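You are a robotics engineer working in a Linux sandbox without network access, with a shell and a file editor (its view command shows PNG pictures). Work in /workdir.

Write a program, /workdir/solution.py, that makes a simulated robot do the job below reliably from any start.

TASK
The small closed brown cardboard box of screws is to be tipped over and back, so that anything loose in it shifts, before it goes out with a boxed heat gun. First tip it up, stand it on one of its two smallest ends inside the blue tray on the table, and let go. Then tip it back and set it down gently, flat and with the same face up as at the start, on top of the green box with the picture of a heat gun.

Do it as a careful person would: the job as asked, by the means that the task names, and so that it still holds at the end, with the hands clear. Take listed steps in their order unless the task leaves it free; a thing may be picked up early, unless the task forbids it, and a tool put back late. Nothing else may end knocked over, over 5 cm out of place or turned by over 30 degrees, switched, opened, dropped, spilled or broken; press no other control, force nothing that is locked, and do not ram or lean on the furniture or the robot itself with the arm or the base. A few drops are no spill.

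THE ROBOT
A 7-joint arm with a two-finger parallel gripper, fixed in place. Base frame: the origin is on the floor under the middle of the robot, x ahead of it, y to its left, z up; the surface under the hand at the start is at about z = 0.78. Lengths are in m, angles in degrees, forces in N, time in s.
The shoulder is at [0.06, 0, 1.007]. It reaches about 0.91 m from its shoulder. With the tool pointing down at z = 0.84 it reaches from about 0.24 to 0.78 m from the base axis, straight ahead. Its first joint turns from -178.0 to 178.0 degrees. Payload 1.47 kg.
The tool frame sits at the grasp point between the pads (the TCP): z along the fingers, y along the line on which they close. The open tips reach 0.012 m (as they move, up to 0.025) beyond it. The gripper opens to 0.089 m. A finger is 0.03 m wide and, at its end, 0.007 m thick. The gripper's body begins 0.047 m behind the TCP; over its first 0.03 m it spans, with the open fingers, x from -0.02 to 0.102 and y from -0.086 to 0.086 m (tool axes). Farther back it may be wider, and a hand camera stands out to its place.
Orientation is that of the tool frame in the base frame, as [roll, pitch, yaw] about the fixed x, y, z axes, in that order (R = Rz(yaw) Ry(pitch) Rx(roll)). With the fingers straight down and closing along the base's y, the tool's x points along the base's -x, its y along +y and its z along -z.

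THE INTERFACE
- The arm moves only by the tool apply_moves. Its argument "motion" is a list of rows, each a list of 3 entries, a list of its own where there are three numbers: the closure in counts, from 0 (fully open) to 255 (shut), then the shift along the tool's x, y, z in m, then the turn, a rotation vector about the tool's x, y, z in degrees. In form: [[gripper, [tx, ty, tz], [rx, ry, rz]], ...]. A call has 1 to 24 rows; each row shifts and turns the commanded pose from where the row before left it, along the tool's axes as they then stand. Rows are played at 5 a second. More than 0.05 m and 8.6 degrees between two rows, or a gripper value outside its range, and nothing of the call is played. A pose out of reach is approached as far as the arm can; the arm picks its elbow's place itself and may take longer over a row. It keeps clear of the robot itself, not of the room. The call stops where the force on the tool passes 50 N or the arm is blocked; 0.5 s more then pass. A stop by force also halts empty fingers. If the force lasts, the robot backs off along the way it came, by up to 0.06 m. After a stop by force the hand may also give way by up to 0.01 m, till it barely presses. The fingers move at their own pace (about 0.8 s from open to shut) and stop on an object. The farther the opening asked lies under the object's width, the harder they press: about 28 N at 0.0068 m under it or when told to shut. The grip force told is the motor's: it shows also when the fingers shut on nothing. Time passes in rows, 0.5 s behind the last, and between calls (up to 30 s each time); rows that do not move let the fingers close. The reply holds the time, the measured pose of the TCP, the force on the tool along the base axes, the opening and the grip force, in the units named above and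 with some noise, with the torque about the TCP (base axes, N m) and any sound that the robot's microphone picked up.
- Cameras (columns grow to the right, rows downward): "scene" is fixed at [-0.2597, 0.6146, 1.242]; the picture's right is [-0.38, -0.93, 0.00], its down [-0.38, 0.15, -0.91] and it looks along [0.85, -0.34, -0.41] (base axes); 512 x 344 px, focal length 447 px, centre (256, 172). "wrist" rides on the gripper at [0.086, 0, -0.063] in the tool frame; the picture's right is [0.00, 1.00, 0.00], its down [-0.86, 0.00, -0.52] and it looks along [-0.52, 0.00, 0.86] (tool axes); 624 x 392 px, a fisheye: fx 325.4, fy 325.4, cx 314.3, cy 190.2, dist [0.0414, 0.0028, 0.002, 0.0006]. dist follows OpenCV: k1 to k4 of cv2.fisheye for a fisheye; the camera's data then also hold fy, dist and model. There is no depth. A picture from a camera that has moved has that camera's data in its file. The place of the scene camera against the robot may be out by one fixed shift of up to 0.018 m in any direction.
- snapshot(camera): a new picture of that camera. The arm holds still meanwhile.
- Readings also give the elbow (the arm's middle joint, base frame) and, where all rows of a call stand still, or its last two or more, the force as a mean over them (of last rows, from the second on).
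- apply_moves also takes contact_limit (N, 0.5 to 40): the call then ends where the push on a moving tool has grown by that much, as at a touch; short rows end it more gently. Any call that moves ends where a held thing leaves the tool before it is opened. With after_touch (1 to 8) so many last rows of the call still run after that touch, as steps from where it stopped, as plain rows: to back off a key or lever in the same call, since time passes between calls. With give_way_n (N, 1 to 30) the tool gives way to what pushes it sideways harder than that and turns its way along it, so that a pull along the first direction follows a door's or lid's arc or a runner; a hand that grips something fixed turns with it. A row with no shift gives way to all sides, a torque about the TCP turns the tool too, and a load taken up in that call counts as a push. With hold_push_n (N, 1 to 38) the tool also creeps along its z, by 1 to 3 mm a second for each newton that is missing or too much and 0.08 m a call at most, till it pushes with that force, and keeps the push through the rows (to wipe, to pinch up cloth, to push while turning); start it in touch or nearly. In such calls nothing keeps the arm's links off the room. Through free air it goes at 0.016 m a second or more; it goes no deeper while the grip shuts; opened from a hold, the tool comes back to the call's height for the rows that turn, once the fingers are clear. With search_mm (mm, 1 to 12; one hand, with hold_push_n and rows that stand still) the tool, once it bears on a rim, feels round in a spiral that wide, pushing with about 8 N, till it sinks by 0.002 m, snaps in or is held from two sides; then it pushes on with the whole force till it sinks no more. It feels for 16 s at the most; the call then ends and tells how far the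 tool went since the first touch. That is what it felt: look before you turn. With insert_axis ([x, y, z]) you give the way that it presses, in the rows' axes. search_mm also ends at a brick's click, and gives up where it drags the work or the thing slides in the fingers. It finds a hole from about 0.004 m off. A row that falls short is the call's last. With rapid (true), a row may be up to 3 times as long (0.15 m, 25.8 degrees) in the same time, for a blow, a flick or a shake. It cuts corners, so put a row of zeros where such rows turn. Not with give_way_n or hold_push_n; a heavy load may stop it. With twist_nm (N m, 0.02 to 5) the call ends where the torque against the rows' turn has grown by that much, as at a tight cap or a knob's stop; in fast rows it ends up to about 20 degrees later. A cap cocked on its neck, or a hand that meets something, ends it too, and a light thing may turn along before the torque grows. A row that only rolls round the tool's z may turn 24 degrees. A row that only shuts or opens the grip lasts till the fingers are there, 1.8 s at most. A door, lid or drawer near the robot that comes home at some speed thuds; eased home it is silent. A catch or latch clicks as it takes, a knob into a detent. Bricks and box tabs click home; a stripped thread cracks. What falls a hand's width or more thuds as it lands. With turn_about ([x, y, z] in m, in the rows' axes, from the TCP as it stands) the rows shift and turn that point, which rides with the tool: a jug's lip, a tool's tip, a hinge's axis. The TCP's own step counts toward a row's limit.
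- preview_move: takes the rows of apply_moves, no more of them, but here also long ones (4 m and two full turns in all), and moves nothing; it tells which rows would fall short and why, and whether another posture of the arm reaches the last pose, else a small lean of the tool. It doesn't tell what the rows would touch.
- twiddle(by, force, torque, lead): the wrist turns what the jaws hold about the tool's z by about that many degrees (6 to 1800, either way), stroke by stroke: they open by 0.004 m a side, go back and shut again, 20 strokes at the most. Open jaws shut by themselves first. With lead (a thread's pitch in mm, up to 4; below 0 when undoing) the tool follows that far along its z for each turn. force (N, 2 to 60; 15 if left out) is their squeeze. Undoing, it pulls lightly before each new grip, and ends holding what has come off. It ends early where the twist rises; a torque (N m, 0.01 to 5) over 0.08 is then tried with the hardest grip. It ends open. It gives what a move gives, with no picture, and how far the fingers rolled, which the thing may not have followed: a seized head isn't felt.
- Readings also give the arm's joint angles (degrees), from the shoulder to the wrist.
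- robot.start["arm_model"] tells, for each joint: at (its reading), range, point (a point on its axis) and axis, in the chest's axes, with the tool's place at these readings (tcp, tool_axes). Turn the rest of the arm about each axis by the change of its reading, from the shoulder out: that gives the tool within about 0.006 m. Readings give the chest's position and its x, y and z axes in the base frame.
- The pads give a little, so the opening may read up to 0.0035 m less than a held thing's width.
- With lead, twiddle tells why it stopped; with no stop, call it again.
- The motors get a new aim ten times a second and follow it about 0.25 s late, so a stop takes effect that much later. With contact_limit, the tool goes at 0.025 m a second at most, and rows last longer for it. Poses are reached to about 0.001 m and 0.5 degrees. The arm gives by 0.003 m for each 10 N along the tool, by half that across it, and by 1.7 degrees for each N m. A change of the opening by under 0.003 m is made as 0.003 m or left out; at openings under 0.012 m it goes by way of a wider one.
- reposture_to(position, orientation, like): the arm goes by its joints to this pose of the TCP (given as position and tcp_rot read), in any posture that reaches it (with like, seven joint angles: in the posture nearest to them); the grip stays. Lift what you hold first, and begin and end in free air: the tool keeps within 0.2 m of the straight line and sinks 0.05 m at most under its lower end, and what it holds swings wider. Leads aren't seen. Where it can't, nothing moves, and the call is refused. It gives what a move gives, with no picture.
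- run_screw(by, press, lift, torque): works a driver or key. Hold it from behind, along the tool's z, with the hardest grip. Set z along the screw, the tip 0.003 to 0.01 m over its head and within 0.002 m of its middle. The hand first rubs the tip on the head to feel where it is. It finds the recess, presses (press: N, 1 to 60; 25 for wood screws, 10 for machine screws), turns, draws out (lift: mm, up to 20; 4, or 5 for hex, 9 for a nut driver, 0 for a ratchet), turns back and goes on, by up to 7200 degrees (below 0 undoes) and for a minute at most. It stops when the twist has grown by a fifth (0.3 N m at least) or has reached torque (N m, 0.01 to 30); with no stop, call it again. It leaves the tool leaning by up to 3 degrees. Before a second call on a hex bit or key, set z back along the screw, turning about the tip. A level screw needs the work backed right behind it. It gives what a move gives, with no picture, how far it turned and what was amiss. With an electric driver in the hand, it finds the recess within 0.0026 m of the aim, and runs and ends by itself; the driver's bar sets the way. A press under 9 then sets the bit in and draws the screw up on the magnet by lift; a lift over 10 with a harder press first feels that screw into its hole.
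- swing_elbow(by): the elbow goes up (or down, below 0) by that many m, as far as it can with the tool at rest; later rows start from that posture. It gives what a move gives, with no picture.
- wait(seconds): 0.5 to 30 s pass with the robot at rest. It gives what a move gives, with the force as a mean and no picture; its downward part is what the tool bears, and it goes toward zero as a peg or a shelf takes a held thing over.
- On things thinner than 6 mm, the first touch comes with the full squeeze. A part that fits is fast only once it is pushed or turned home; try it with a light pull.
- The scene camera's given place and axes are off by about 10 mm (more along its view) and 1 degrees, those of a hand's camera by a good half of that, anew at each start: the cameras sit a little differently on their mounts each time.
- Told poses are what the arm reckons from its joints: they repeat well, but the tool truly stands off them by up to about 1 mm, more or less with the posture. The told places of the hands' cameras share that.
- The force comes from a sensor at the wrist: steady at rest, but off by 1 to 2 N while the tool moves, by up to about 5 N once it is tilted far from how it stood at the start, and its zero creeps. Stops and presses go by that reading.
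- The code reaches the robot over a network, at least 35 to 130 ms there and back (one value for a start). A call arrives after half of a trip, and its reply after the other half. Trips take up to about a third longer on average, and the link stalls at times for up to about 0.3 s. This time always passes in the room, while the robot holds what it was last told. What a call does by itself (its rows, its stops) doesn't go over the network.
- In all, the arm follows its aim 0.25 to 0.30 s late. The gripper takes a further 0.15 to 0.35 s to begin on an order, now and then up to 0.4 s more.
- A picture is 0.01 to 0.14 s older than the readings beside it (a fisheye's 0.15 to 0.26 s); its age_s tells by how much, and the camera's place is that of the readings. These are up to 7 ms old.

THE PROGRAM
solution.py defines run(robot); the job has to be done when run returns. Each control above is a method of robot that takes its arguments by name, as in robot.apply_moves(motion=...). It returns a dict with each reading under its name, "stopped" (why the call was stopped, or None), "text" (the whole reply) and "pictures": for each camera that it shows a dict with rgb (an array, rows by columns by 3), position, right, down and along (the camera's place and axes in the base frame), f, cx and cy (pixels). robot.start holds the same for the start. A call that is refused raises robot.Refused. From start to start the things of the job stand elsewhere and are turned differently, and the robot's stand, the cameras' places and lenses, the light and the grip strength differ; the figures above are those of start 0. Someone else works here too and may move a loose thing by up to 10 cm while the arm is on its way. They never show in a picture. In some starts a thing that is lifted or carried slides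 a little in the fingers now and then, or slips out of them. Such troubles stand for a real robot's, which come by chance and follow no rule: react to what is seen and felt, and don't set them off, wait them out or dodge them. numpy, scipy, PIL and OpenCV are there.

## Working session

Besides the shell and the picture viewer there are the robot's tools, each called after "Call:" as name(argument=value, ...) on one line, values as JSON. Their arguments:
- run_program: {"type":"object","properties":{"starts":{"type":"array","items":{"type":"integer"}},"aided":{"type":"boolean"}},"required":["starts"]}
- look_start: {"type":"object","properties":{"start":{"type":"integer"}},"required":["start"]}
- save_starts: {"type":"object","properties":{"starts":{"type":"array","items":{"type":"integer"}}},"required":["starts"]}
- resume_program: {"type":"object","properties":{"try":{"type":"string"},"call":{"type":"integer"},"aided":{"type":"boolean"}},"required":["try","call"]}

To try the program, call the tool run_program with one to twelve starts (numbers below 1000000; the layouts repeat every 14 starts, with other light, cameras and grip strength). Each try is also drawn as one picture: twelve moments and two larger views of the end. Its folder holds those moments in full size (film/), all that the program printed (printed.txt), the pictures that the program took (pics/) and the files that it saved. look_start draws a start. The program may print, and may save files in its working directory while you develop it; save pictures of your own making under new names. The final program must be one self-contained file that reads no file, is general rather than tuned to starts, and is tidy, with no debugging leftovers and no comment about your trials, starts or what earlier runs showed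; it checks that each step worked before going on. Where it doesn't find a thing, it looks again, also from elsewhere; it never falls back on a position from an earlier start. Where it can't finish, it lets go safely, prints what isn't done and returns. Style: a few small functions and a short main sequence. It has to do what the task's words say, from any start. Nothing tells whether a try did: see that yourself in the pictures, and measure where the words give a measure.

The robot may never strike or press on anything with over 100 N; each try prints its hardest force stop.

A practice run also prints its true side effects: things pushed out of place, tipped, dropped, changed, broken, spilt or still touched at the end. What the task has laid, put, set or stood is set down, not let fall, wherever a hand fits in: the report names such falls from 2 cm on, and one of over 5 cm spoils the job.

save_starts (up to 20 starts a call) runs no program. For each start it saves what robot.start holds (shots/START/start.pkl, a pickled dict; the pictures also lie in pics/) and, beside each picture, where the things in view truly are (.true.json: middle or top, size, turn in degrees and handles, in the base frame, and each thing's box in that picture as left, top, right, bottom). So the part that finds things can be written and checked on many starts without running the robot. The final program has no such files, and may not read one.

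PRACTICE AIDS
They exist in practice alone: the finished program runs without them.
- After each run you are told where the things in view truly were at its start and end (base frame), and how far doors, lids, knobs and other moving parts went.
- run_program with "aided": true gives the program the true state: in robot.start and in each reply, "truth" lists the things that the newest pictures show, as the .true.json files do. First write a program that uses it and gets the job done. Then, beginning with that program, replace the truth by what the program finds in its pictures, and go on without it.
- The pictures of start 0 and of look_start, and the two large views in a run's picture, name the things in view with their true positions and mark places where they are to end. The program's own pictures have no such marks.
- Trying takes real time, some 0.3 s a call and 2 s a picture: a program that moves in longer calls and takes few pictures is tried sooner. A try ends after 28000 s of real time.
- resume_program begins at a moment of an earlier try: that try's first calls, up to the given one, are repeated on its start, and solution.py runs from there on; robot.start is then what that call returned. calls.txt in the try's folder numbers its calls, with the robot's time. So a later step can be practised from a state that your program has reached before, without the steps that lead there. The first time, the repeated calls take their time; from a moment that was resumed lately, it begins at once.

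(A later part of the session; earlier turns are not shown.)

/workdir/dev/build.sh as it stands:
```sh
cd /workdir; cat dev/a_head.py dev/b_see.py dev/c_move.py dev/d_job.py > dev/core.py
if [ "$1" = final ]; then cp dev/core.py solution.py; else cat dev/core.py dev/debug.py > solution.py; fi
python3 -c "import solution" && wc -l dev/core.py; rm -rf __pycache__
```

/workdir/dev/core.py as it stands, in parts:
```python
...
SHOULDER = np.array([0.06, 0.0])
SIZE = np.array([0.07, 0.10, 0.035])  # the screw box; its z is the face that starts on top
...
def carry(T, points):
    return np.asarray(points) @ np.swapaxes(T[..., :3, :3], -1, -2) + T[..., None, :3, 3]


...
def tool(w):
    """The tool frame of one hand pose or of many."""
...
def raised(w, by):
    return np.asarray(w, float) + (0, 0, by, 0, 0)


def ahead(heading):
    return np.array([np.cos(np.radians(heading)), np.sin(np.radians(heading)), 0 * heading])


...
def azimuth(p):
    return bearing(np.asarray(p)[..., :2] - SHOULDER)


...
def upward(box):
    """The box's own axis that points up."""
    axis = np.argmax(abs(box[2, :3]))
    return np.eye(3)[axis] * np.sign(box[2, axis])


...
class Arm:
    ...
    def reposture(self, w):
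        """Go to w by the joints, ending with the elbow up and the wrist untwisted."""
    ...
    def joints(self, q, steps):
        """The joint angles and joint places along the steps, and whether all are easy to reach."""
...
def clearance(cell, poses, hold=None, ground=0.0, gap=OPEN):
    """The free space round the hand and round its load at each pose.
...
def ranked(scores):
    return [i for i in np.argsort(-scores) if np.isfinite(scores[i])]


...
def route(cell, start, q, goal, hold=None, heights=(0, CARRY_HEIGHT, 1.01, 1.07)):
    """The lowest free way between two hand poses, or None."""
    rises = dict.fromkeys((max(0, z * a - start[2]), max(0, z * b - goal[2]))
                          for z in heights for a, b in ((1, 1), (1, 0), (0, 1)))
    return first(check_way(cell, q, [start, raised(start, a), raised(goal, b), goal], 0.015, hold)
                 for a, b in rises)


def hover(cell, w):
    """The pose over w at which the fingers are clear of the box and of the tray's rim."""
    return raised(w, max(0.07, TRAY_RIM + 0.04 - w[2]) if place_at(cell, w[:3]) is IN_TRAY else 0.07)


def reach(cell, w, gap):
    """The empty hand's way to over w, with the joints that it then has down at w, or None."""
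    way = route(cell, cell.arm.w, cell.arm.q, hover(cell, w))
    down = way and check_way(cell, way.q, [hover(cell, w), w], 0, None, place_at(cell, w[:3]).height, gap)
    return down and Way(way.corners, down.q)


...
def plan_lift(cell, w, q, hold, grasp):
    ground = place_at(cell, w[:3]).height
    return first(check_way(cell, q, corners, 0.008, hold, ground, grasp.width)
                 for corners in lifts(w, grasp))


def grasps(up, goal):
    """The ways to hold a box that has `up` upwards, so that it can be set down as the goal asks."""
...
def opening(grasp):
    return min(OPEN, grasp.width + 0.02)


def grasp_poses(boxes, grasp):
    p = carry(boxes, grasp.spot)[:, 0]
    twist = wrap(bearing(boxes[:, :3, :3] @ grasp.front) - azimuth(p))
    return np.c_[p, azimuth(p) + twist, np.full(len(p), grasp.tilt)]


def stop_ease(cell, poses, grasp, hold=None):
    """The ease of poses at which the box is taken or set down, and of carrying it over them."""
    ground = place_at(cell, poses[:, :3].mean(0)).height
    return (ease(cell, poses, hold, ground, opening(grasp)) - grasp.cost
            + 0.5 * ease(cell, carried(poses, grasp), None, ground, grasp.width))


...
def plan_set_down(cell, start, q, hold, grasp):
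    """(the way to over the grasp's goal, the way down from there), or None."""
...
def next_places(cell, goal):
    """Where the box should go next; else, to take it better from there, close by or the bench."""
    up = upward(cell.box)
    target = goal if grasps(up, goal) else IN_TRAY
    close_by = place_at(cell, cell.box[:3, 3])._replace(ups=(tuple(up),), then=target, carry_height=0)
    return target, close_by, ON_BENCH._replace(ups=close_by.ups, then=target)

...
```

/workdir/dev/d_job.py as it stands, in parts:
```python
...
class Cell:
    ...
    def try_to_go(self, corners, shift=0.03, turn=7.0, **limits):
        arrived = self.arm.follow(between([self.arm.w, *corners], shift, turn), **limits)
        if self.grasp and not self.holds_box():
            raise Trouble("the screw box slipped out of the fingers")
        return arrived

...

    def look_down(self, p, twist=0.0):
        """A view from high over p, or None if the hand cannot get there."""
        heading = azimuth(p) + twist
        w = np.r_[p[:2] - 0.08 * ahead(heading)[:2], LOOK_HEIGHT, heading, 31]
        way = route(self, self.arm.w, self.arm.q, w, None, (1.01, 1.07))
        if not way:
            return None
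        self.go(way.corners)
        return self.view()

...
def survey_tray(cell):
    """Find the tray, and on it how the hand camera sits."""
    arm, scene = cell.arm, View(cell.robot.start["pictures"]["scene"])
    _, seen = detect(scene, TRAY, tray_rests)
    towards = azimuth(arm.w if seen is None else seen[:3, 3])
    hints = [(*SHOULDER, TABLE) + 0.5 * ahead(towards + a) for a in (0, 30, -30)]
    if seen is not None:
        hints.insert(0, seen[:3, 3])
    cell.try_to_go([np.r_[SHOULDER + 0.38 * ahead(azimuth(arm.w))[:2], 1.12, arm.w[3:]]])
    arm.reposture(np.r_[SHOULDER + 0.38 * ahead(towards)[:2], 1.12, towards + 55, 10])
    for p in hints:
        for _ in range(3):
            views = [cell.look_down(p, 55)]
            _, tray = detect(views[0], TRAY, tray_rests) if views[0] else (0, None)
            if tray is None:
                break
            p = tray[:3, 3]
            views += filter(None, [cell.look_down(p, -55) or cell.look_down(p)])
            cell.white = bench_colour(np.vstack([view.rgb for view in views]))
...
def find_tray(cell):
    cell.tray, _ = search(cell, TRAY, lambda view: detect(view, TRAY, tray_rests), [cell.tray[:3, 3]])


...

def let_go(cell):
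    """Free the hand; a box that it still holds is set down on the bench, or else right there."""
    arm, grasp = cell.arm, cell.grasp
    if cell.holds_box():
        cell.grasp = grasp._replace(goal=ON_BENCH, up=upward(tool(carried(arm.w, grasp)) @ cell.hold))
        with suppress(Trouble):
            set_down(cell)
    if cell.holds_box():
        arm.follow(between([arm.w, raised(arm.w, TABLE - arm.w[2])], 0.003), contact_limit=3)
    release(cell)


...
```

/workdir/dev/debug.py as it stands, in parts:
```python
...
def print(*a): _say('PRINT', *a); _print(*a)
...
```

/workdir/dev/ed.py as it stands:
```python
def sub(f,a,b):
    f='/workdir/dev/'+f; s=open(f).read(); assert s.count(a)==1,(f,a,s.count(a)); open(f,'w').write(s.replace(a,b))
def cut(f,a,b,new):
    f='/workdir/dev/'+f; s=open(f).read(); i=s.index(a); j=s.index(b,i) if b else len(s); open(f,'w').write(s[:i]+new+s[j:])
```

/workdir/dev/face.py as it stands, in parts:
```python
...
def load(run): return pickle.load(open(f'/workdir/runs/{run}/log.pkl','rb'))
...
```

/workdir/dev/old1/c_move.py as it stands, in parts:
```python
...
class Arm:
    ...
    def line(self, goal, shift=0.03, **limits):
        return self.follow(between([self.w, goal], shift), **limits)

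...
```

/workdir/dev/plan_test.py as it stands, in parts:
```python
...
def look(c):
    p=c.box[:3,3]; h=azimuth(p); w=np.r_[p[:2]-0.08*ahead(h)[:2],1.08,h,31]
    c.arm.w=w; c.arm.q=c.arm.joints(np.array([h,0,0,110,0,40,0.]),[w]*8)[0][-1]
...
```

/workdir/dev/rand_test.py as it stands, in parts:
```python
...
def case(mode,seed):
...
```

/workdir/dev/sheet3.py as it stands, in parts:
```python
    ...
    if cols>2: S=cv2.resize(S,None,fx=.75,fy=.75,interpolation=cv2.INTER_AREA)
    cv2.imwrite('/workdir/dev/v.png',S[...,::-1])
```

```bash
cd /workdir/dev; export OMP_NUM_THREADS=1; cat > /tmp/d2.py <<'E'
import sys; sys.path.insert(0,'/workdir/dev'); mode=sys.argv[1]; seeds=list(map(int,sys.argv[2:])); sys.argv=['',mode,'0','0']
from rand_test import *
for seed in seeds:
    c,goals=case(mode,seed); look(c); goal=next_places(c,goals[0])[0]
    print(seed,'look clearance %.3f'%clearance(c,c.arm.w[None]).min(), 'easy',c.arm.joints(c.arm.q,[c.arm.w])[2], c.arm.q.round(0))
    choices=grasps(upward(c.box),goal); poses=[grasp_poses(c.box[None],g) for g in choices]
    sc=np.hstack([stop_ease(c,w,g) for w,g in zip(poses,choices)])
    out=[]
    for i in ranked(sc)[:8]:
        w,g=poses[i][0],choices[i]; hold=inv(tool(w))@c.box
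        r=route(c,c.arm.w,c.arm.q,hover(c,w)); way=reach(c,w,opening(g)); lift=way and plan_lift(c,w,way.q,hold,g); plan=lift and plan_set_down(c,lift.corners[-1],lift.q,hold,g)
        out.append('t%+.0f tw%+.0f %s'%(g.tilt,w[3]-azimuth(w),'OK' if plan else 'setdown' if lift else 'lift' if way else 'down' if r else 'route'))
    print('   ',len(ranked(sc)),out)
E
python3 /tmp/d2.py bench 8 10 15 22 26 36 38 41 25 39; python3 /tmp/d2.py mover 43
```

```text
8 look clearance 0.197 easy True [ 28. -73.  -0. 158.   0.  65.  -0.]
    0 []
10 look clearance 0.081 easy True [ 36.  -3.   0. 114.  -0.  38.   0.]
    0 []
15 look clearance 0.040 easy True [21. 15. -0. 92.  0. 42. -0.]
    0 []
22 look clearance 0.047 easy True [ 54.  -4.  -0. 115.   0.  38.  -0.]
    0 []
26 look clearance 0.085 easy True [ 31.   7.  -0. 102.   0.  40.  -0.]
    0 []
36 look clearance 0.105 easy True [ 50. -16.  -0. 127.   0.  38.  -0.]
    0 []
38 look clearance 0.064 easy True [20. 12.  0. 96. -0. 41.  0.]
    0 []
41 look clearance 0.160 easy True [ 32. -64.   0. 155.  -0.  58.   0.]
    0 []
25 look clearance 0.106 easy True [ 67.   8.   0. 101.  -0.  40.   0.]
    0 []
39 look clearance 0.091 easy True [66. 10.  0. 99. -0. 41.  0.]
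    0 []
43 look clearance 0.051 easy True [ 55.   2.  -0. 108.   0.  39.  -0.]
    0 []
```

```bash
cd /workdir/dev; export OMP_NUM_THREADS=1; cat > /tmp/d3.py <<'E'
import sys,copy; sys.path.insert(0,'/workdir/dev'); mode=sys.argv[1]; seeds=list(map(int,sys.argv[2:])); sys.argv=['',mode,'0','0']
from rand_test import *
import matplotlib; matplotlib.use('Agg')
E
python3 -c "import matplotlib" 2>&1; cat > /tmp/d3.py <<'E'
import sys,copy; sys.path.insert(0,'/workdir/dev'); mode=sys.argv[1]; seeds=list(map(int,sys.argv[2:])); sys.argv=['',mode,'0','0']
from rand_test import *
ims=[]
for seed in seeds:
    c,goals=case(mode,seed); im=np.full((400,400,3),255,np.uint8); o=c.box[:2,3]
    P=lambda p:np.int32(np.round(np.c_[200-(np.atleast_2d(p)[:,1]-o[1])*600,200-(np.atleast_2d(p)[:,0]-o[0])*600]))
    def rect(T,h,col): cv2.polylines(im,[P(carry(T,[(-h[0],-h[1],0),(h[0],-h[1],0),(h[0],h[1],0),(-h[0],h[1],0)]))],True,col,1)
    rect(c.tray,(.155,.105),(255,0,0)); rect(c.carton,(.135,.11),(0,160,0)); rect(c.bench[0],(.19,2),(128,128,128))
    cv2.fillConvexPoly(im,cv2.convexHull(P(carry(c.box,np.array(list(product((-.5,.5),repeat=3)))*SIZE))),(40,100,160))
    for p in c.clutter.data[::5]: cv2.circle(im,tuple(map(int,P(p)[0])),1,(0,0,0),-1)
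    cv2.line(im,(200,200),tuple(map(int,P(SHOULDER)[0])),(0,0,255),1); cv2.putText(im,str(seed),(5,20),0,.7,(0,0,0),2); im[:,-1]=0; im[-1]=0; ims.append(im)
while len(ims)%4: ims.append(ims[0]*0)
cv2.imwrite('/workdir/dev/v.png',np.vstack([np.hstack(ims[i:i+4]) for i in range(0,len(ims),4)]))
E
python3 /tmp/d3.py bench 8 10 15 22 26 36 38 41 25 39
```

```text
Traceback (most recent call last):
  File "<string>", line 1, in <module>
    import matplotlib
ModuleNotFoundError: No module named 'matplotlib'
```

View /workdir/dev/v.png

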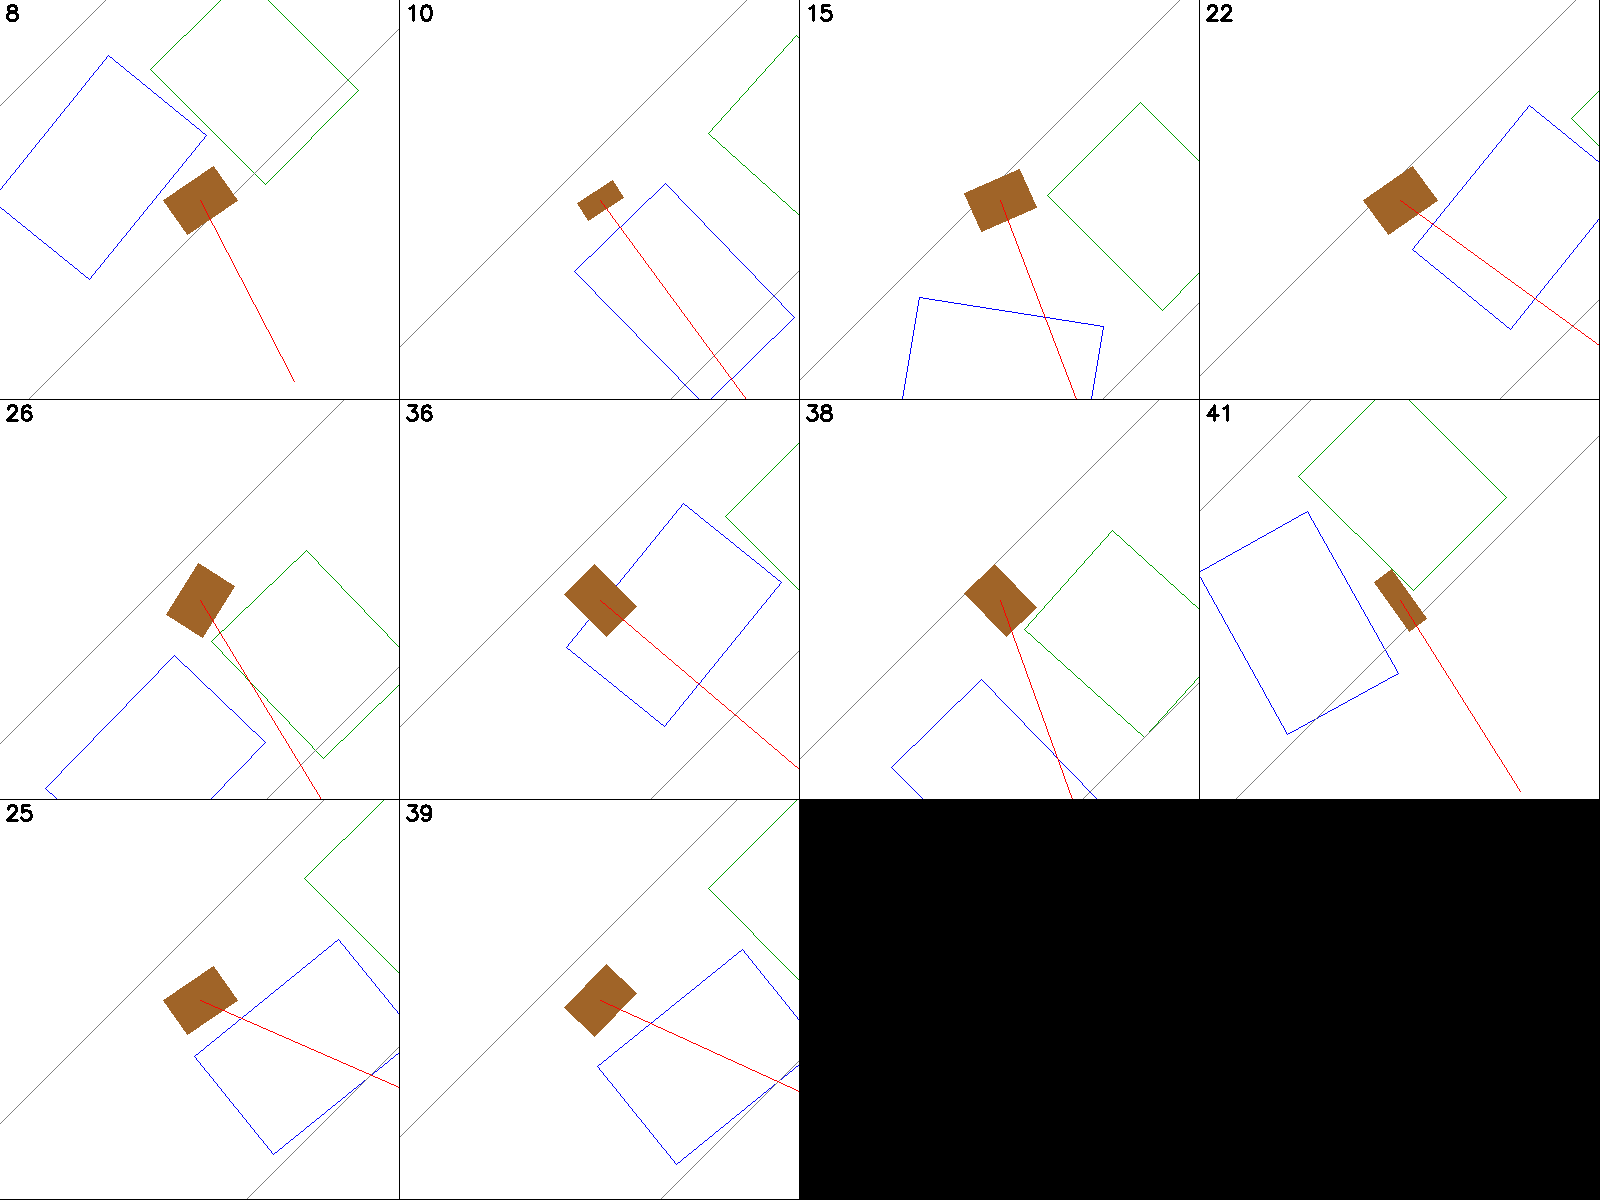

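```bash
cd /workdir; ls runs/012_start5 runs/012_start5/film | head -40; cat start0/pics/000_scene.true.json 2>/dev/null | head -5; python3 - <<'E'
import json,glob
names={}
for f in glob.glob('/workdir/shots/*/pics/*.true.json'):
    d=json.load(open(f))
    for t in (d if isinstance(d,list) else d.get('things',d.get('truth',[]))):
        names.setdefault(t['name'],t)
for n,t in names.items(): print(t)
E
```

```text
runs/012_start5:
calls.txt
film
film.png
log.pkl
pics
printed.txt
solution.py
trace.txt

runs/012_start5/film:
00_0s.png
01_11s.png
02_20s.png
03_33s.png
04_43s.png
05_50s.png
06_62s.png
07_68s.png
08_84s.png
09_96s.png
10_103s.png
11_109s.png
{'name': 'small screw box', 'centre': [0.246, 0.533, 0.797], 'size': [0.07, 0.1, 0.035], 'yaw': 57.0, 'tilt': 0, 'foot_top_z': [0.78, 0.815], 'box': [372, 115, 487, 232]}
{'name': 'parts tray', 'top': [0.481, 0.39, 0.784], 'size': [0.288, 0.188], 'yaw': 22.0}
{'name': 'sample heat gun box', 'centre': [0.695, 0.2, 0.82], 'size': [0.27, 0.22, 0.08], 'yaw': -135.0, 'tilt': 0, 'foot_top_z': [0.78, 0.86], 'box': [154, 353, 272, 437]}
{'name': 'heat gun switch', 'centre': [-0.052, 0.893, 0.816], 'handles': [[-0.052, 0.891, 0.816]], 'moves': 'slides', 'axis': [-1.0, -0.03, 0.0], 'now': 0.0, 'shut_open': [0.0, 0.016], 'box': [595, 92, 613, 106]}
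{'name': 'heat gun', 'centre': [-0.082, 0.826, 0.816], 'size': [0.252, 0.211, 0.072], 'yaw': -65.0, 'tilt': 0, 'foot_top_z': [0.78, 0.852], 'box': [459, -108, 707, 181]}
```

View /workdir/runs/012_start5/film.png

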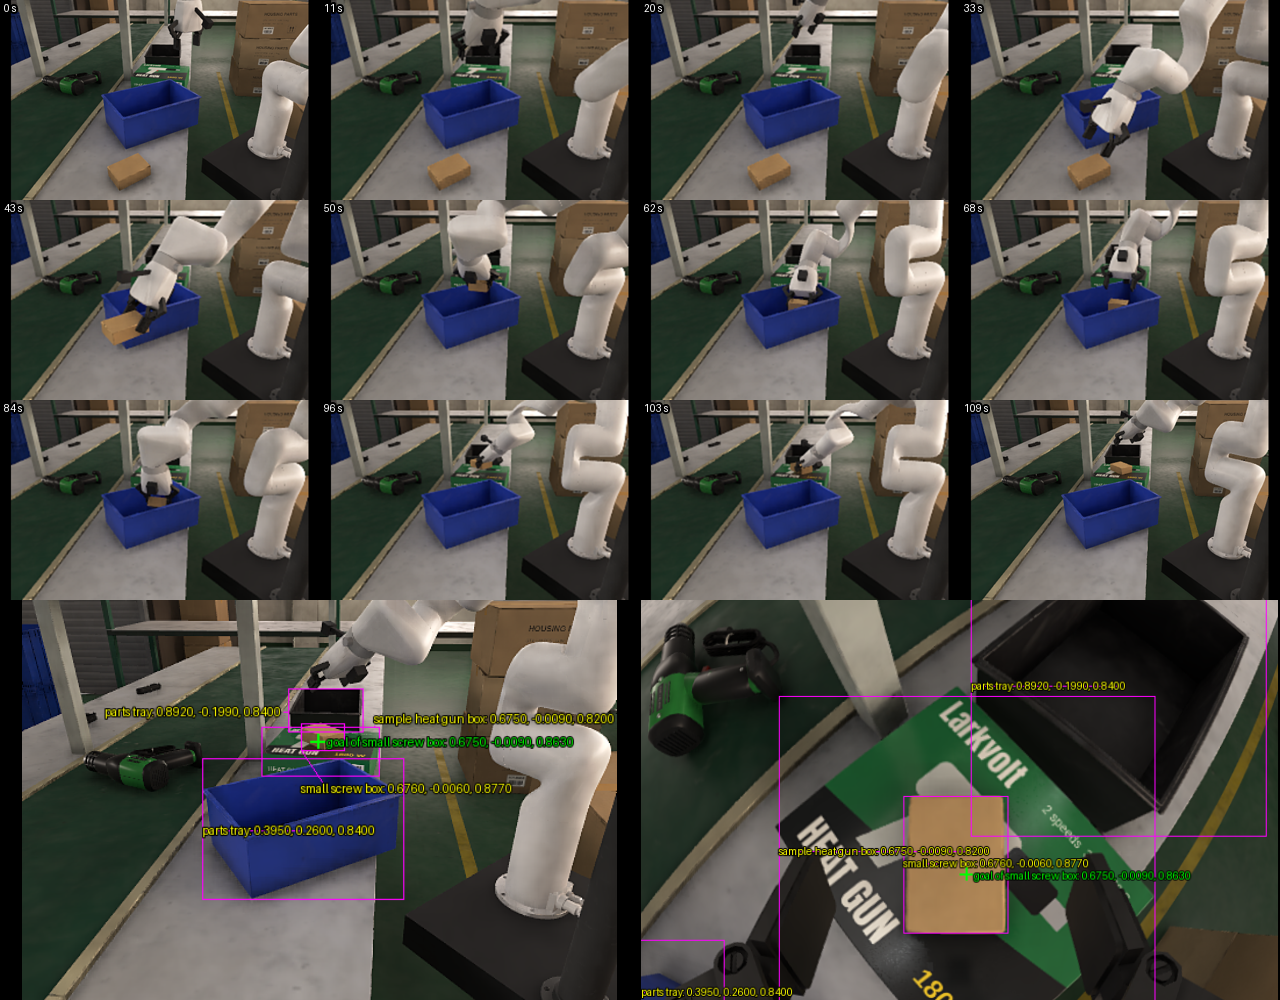

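```bash
cd /workdir/dev; export OMP_NUM_THREADS=1; python3 - <<'E'
from ed import *
sub('d_job.py','''    def look_down(self, p, twist=0.0):
''','''    def stand_by(self, towards):
        """Raise the empty hand, draw it in, and untwist the arm facing that way."""
        w = self.arm.w
        self.try_to_go([raised(w, max(0, 1.0 - w[2])),
                        np.r_[SHOULDER + 0.38 * ahead(azimuth(w))[:2], 1.12, w[3], 0]])
        with suppress(self.robot.Refused):
            self.arm.reposture(np.r_[SHOULDER + 0.38 * ahead(towards)[:2], 1.12, towards + 30, 10])

    def look_down(self, p, twist=0.0):
''')
sub('d_job.py','''    cell.try_to_go([np.r_[SHOULDER + 0.38 * ahead(azimuth(arm.w))[:2], 1.12, arm.w[3:]]])
    arm.reposture(np.r_[SHOULDER + 0.38 * ahead(towards)[:2], 1.12, towards + 55, 10])
''','''    cell.stand_by(towards)
''')
sub('d_job.py','''            let_go(cell)
            find_tray(cell)
''','''            let_go(cell)
            cell.stand_by(azimuth(cell.tray[:3, 3]))
            find_tray(cell)
''')
E
cd ..; sh dev/build.sh
```

```text
1063 dev/core.py
```

Call:
run_program(starts=[4,26,12,7], aided=true)

```text
start 4: the program ran to its end; ended at 185 s after 86 calls; force stops 0; side effects: none; picture: runs/013_start4/film.png
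truly, at the start (base frame, m): small screw box middle [0.133, 0.561, 0.797], turned -37.0 degrees; parts tray top [0.327, 0.463, 0.784], turned -129.0 degrees; sample heat gun box middle [0.549, 0.215, 0.82], turned -135.0 degrees; parts tray middle [0.327, 0.463, 0.84], turned -129.0 degrees; parts tray middle [0.761, 0.003, 0.84], turned -43.0 degrees
truly, at the end (base frame, m): small screw box middle [0.552, 0.214, 0.877], turned 83.0 degrees; sample heat gun box middle [0.549, 0.215, 0.82], turned -135.0 degrees; parts tray middle [0.761, 0.003, 0.84], turned -43.0 degrees; parts tray middle [0.327, 0.463, 0.84], turned -129.0 degrees
truly, parts that move: heat gun switch slides from 0 (shut) to 16 (open) mm: 0 at the start, 0 to 0 on the way, 0 at the end
solution.py:245: RuntimeWarning: overflow encountered in square
  return np.mean(np.exp(-(far[edge] / 3.5) ** 2)) - mask[::2, ::2][ring].mean()
Looking again: the screw box is not where it was.
Looking again: the screw box slipped out of the fingers.
Done: the screw box stood on end in the tray and now lies on the heat gun box.
It fell on the way, so which face is up was judged from how it rolled.

start 26: the program ran to its end; ended at 477 s after 212 calls; force stops 0; side effects: none; picture: runs/013_start26/film.png
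truly, at the start (base frame, m): small screw box middle [0.239, 0.615, 0.797], turned 57.0 degrees; sample heat gun box middle [0.578, 0.177, 0.82], turned 44.0 degrees; parts tray middle [0.816, 0.019, 0.84], turned -43.0 degrees
truly, at the end (base frame, m): small screw box middle [0.561, 0.163, 0.877], turned -41.0 degrees; parts tray top [0.392, 0.443, 0.784], turned -44.0 degrees; sample heat gun box middle [0.578, 0.177, 0.82], turned 44.0 degrees; parts tray middle [0.816, 0.019, 0.84], turned -43.0 degrees; parts tray middle [0.392, 0.443, 0.84], turned -44.0 degrees
truly, parts that move: heat gun switch slides from 0 (shut) to 16 (open) mm: 0 at the start, 0 to 0 on the way, 0 at the end
Looking again: the screw box slipped out of the fingers.
Looking again: the screw box slipped out of the fingers.
Looking again: the arm was stopped on its way.
Looking again: the screw box slipped out of the fingers.
Looking again: the screw box slipped out of the fingers.
Looking again: the screw box slipped out of the fingers.
Done: the screw box stood on end in the tray and now lies on the heat gun box.
It fell on the way, so which face is up was judged from how it rolled.

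start 12: the program ran to its end; ended at 350 s after 157 calls; force stops 0; side effects: none; picture: runs/013_start12/film.png
truly, at the start (base frame, m): small screw box middle [0.239, 0.615, 0.797], turned 57.0 degrees; parts tray top [0.392, 0.443, 0.784], turned -44.0 degrees; sample heat gun box middle [0.578, 0.177, 0.82], turned 44.0 degrees; parts tray middle [0.392, 0.443, 0.84], turned -44.0 degrees
truly, at the end (base frame, m): small screw box middle [0.575, 0.177, 0.877], turned -101.0 degrees; sample heat gun box middle [0.578, 0.177, 0.82], turned 44.0 degrees; parts tray middle [0.392, 0.443, 0.84], turned -44.0 degrees; parts tray middle [0.816, 0.019, 0.84], turned -43.0 degrees
truly, parts that move: heat gun switch slides from 0 (shut) to 16 (open) mm: 0 at the start, 0 to 0 on the way, 0 at the end
Looking again: the screw box slipped out of the fingers.
Looking again: the screw box slipped out of the fingers.
Looking again: the screw box slipped out of the fingers.
Looking again: the screw box slipped out of the fingers.
Done: the screw box stood on end in the tray and now lies on the heat gun box.
It fell on the way, so which face is up was judged from how it rolled.

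start 7: the program ran to its end; ended at 136 s after 65 calls; force stops 0; side effects: none; picture: runs/013_start7/film.png
truly, at the start (base frame, m): small screw box middle [0.088, 0.591, 0.797], turned -135.0 degrees; sample heat gun box middle [0.491, 0.202, 0.82], turned -135.0 degrees; parts tray middle [0.228, 0.414, 0.84], turned -107.0 degrees
truly, at the end (base frame, m): small screw box middle [0.492, 0.206, 0.877], turned 70.0 degrees; sample heat gun box middle [0.491, 0.202, 0.82], turned -135.0 degrees; parts tray middle [0.228, 0.414, 0.84], turned -107.0 degrees; parts tray middle [0.703, -0.01, 0.84], turned -43.0 degrees
truly, parts that move: heat gun switch slides from 0 (shut) to 16 (open) mm: 0 at the start, 0 to 0 on the way, 0 at the end
Done: the screw box stood on end in the tray and now lies on the heat gun box.
```

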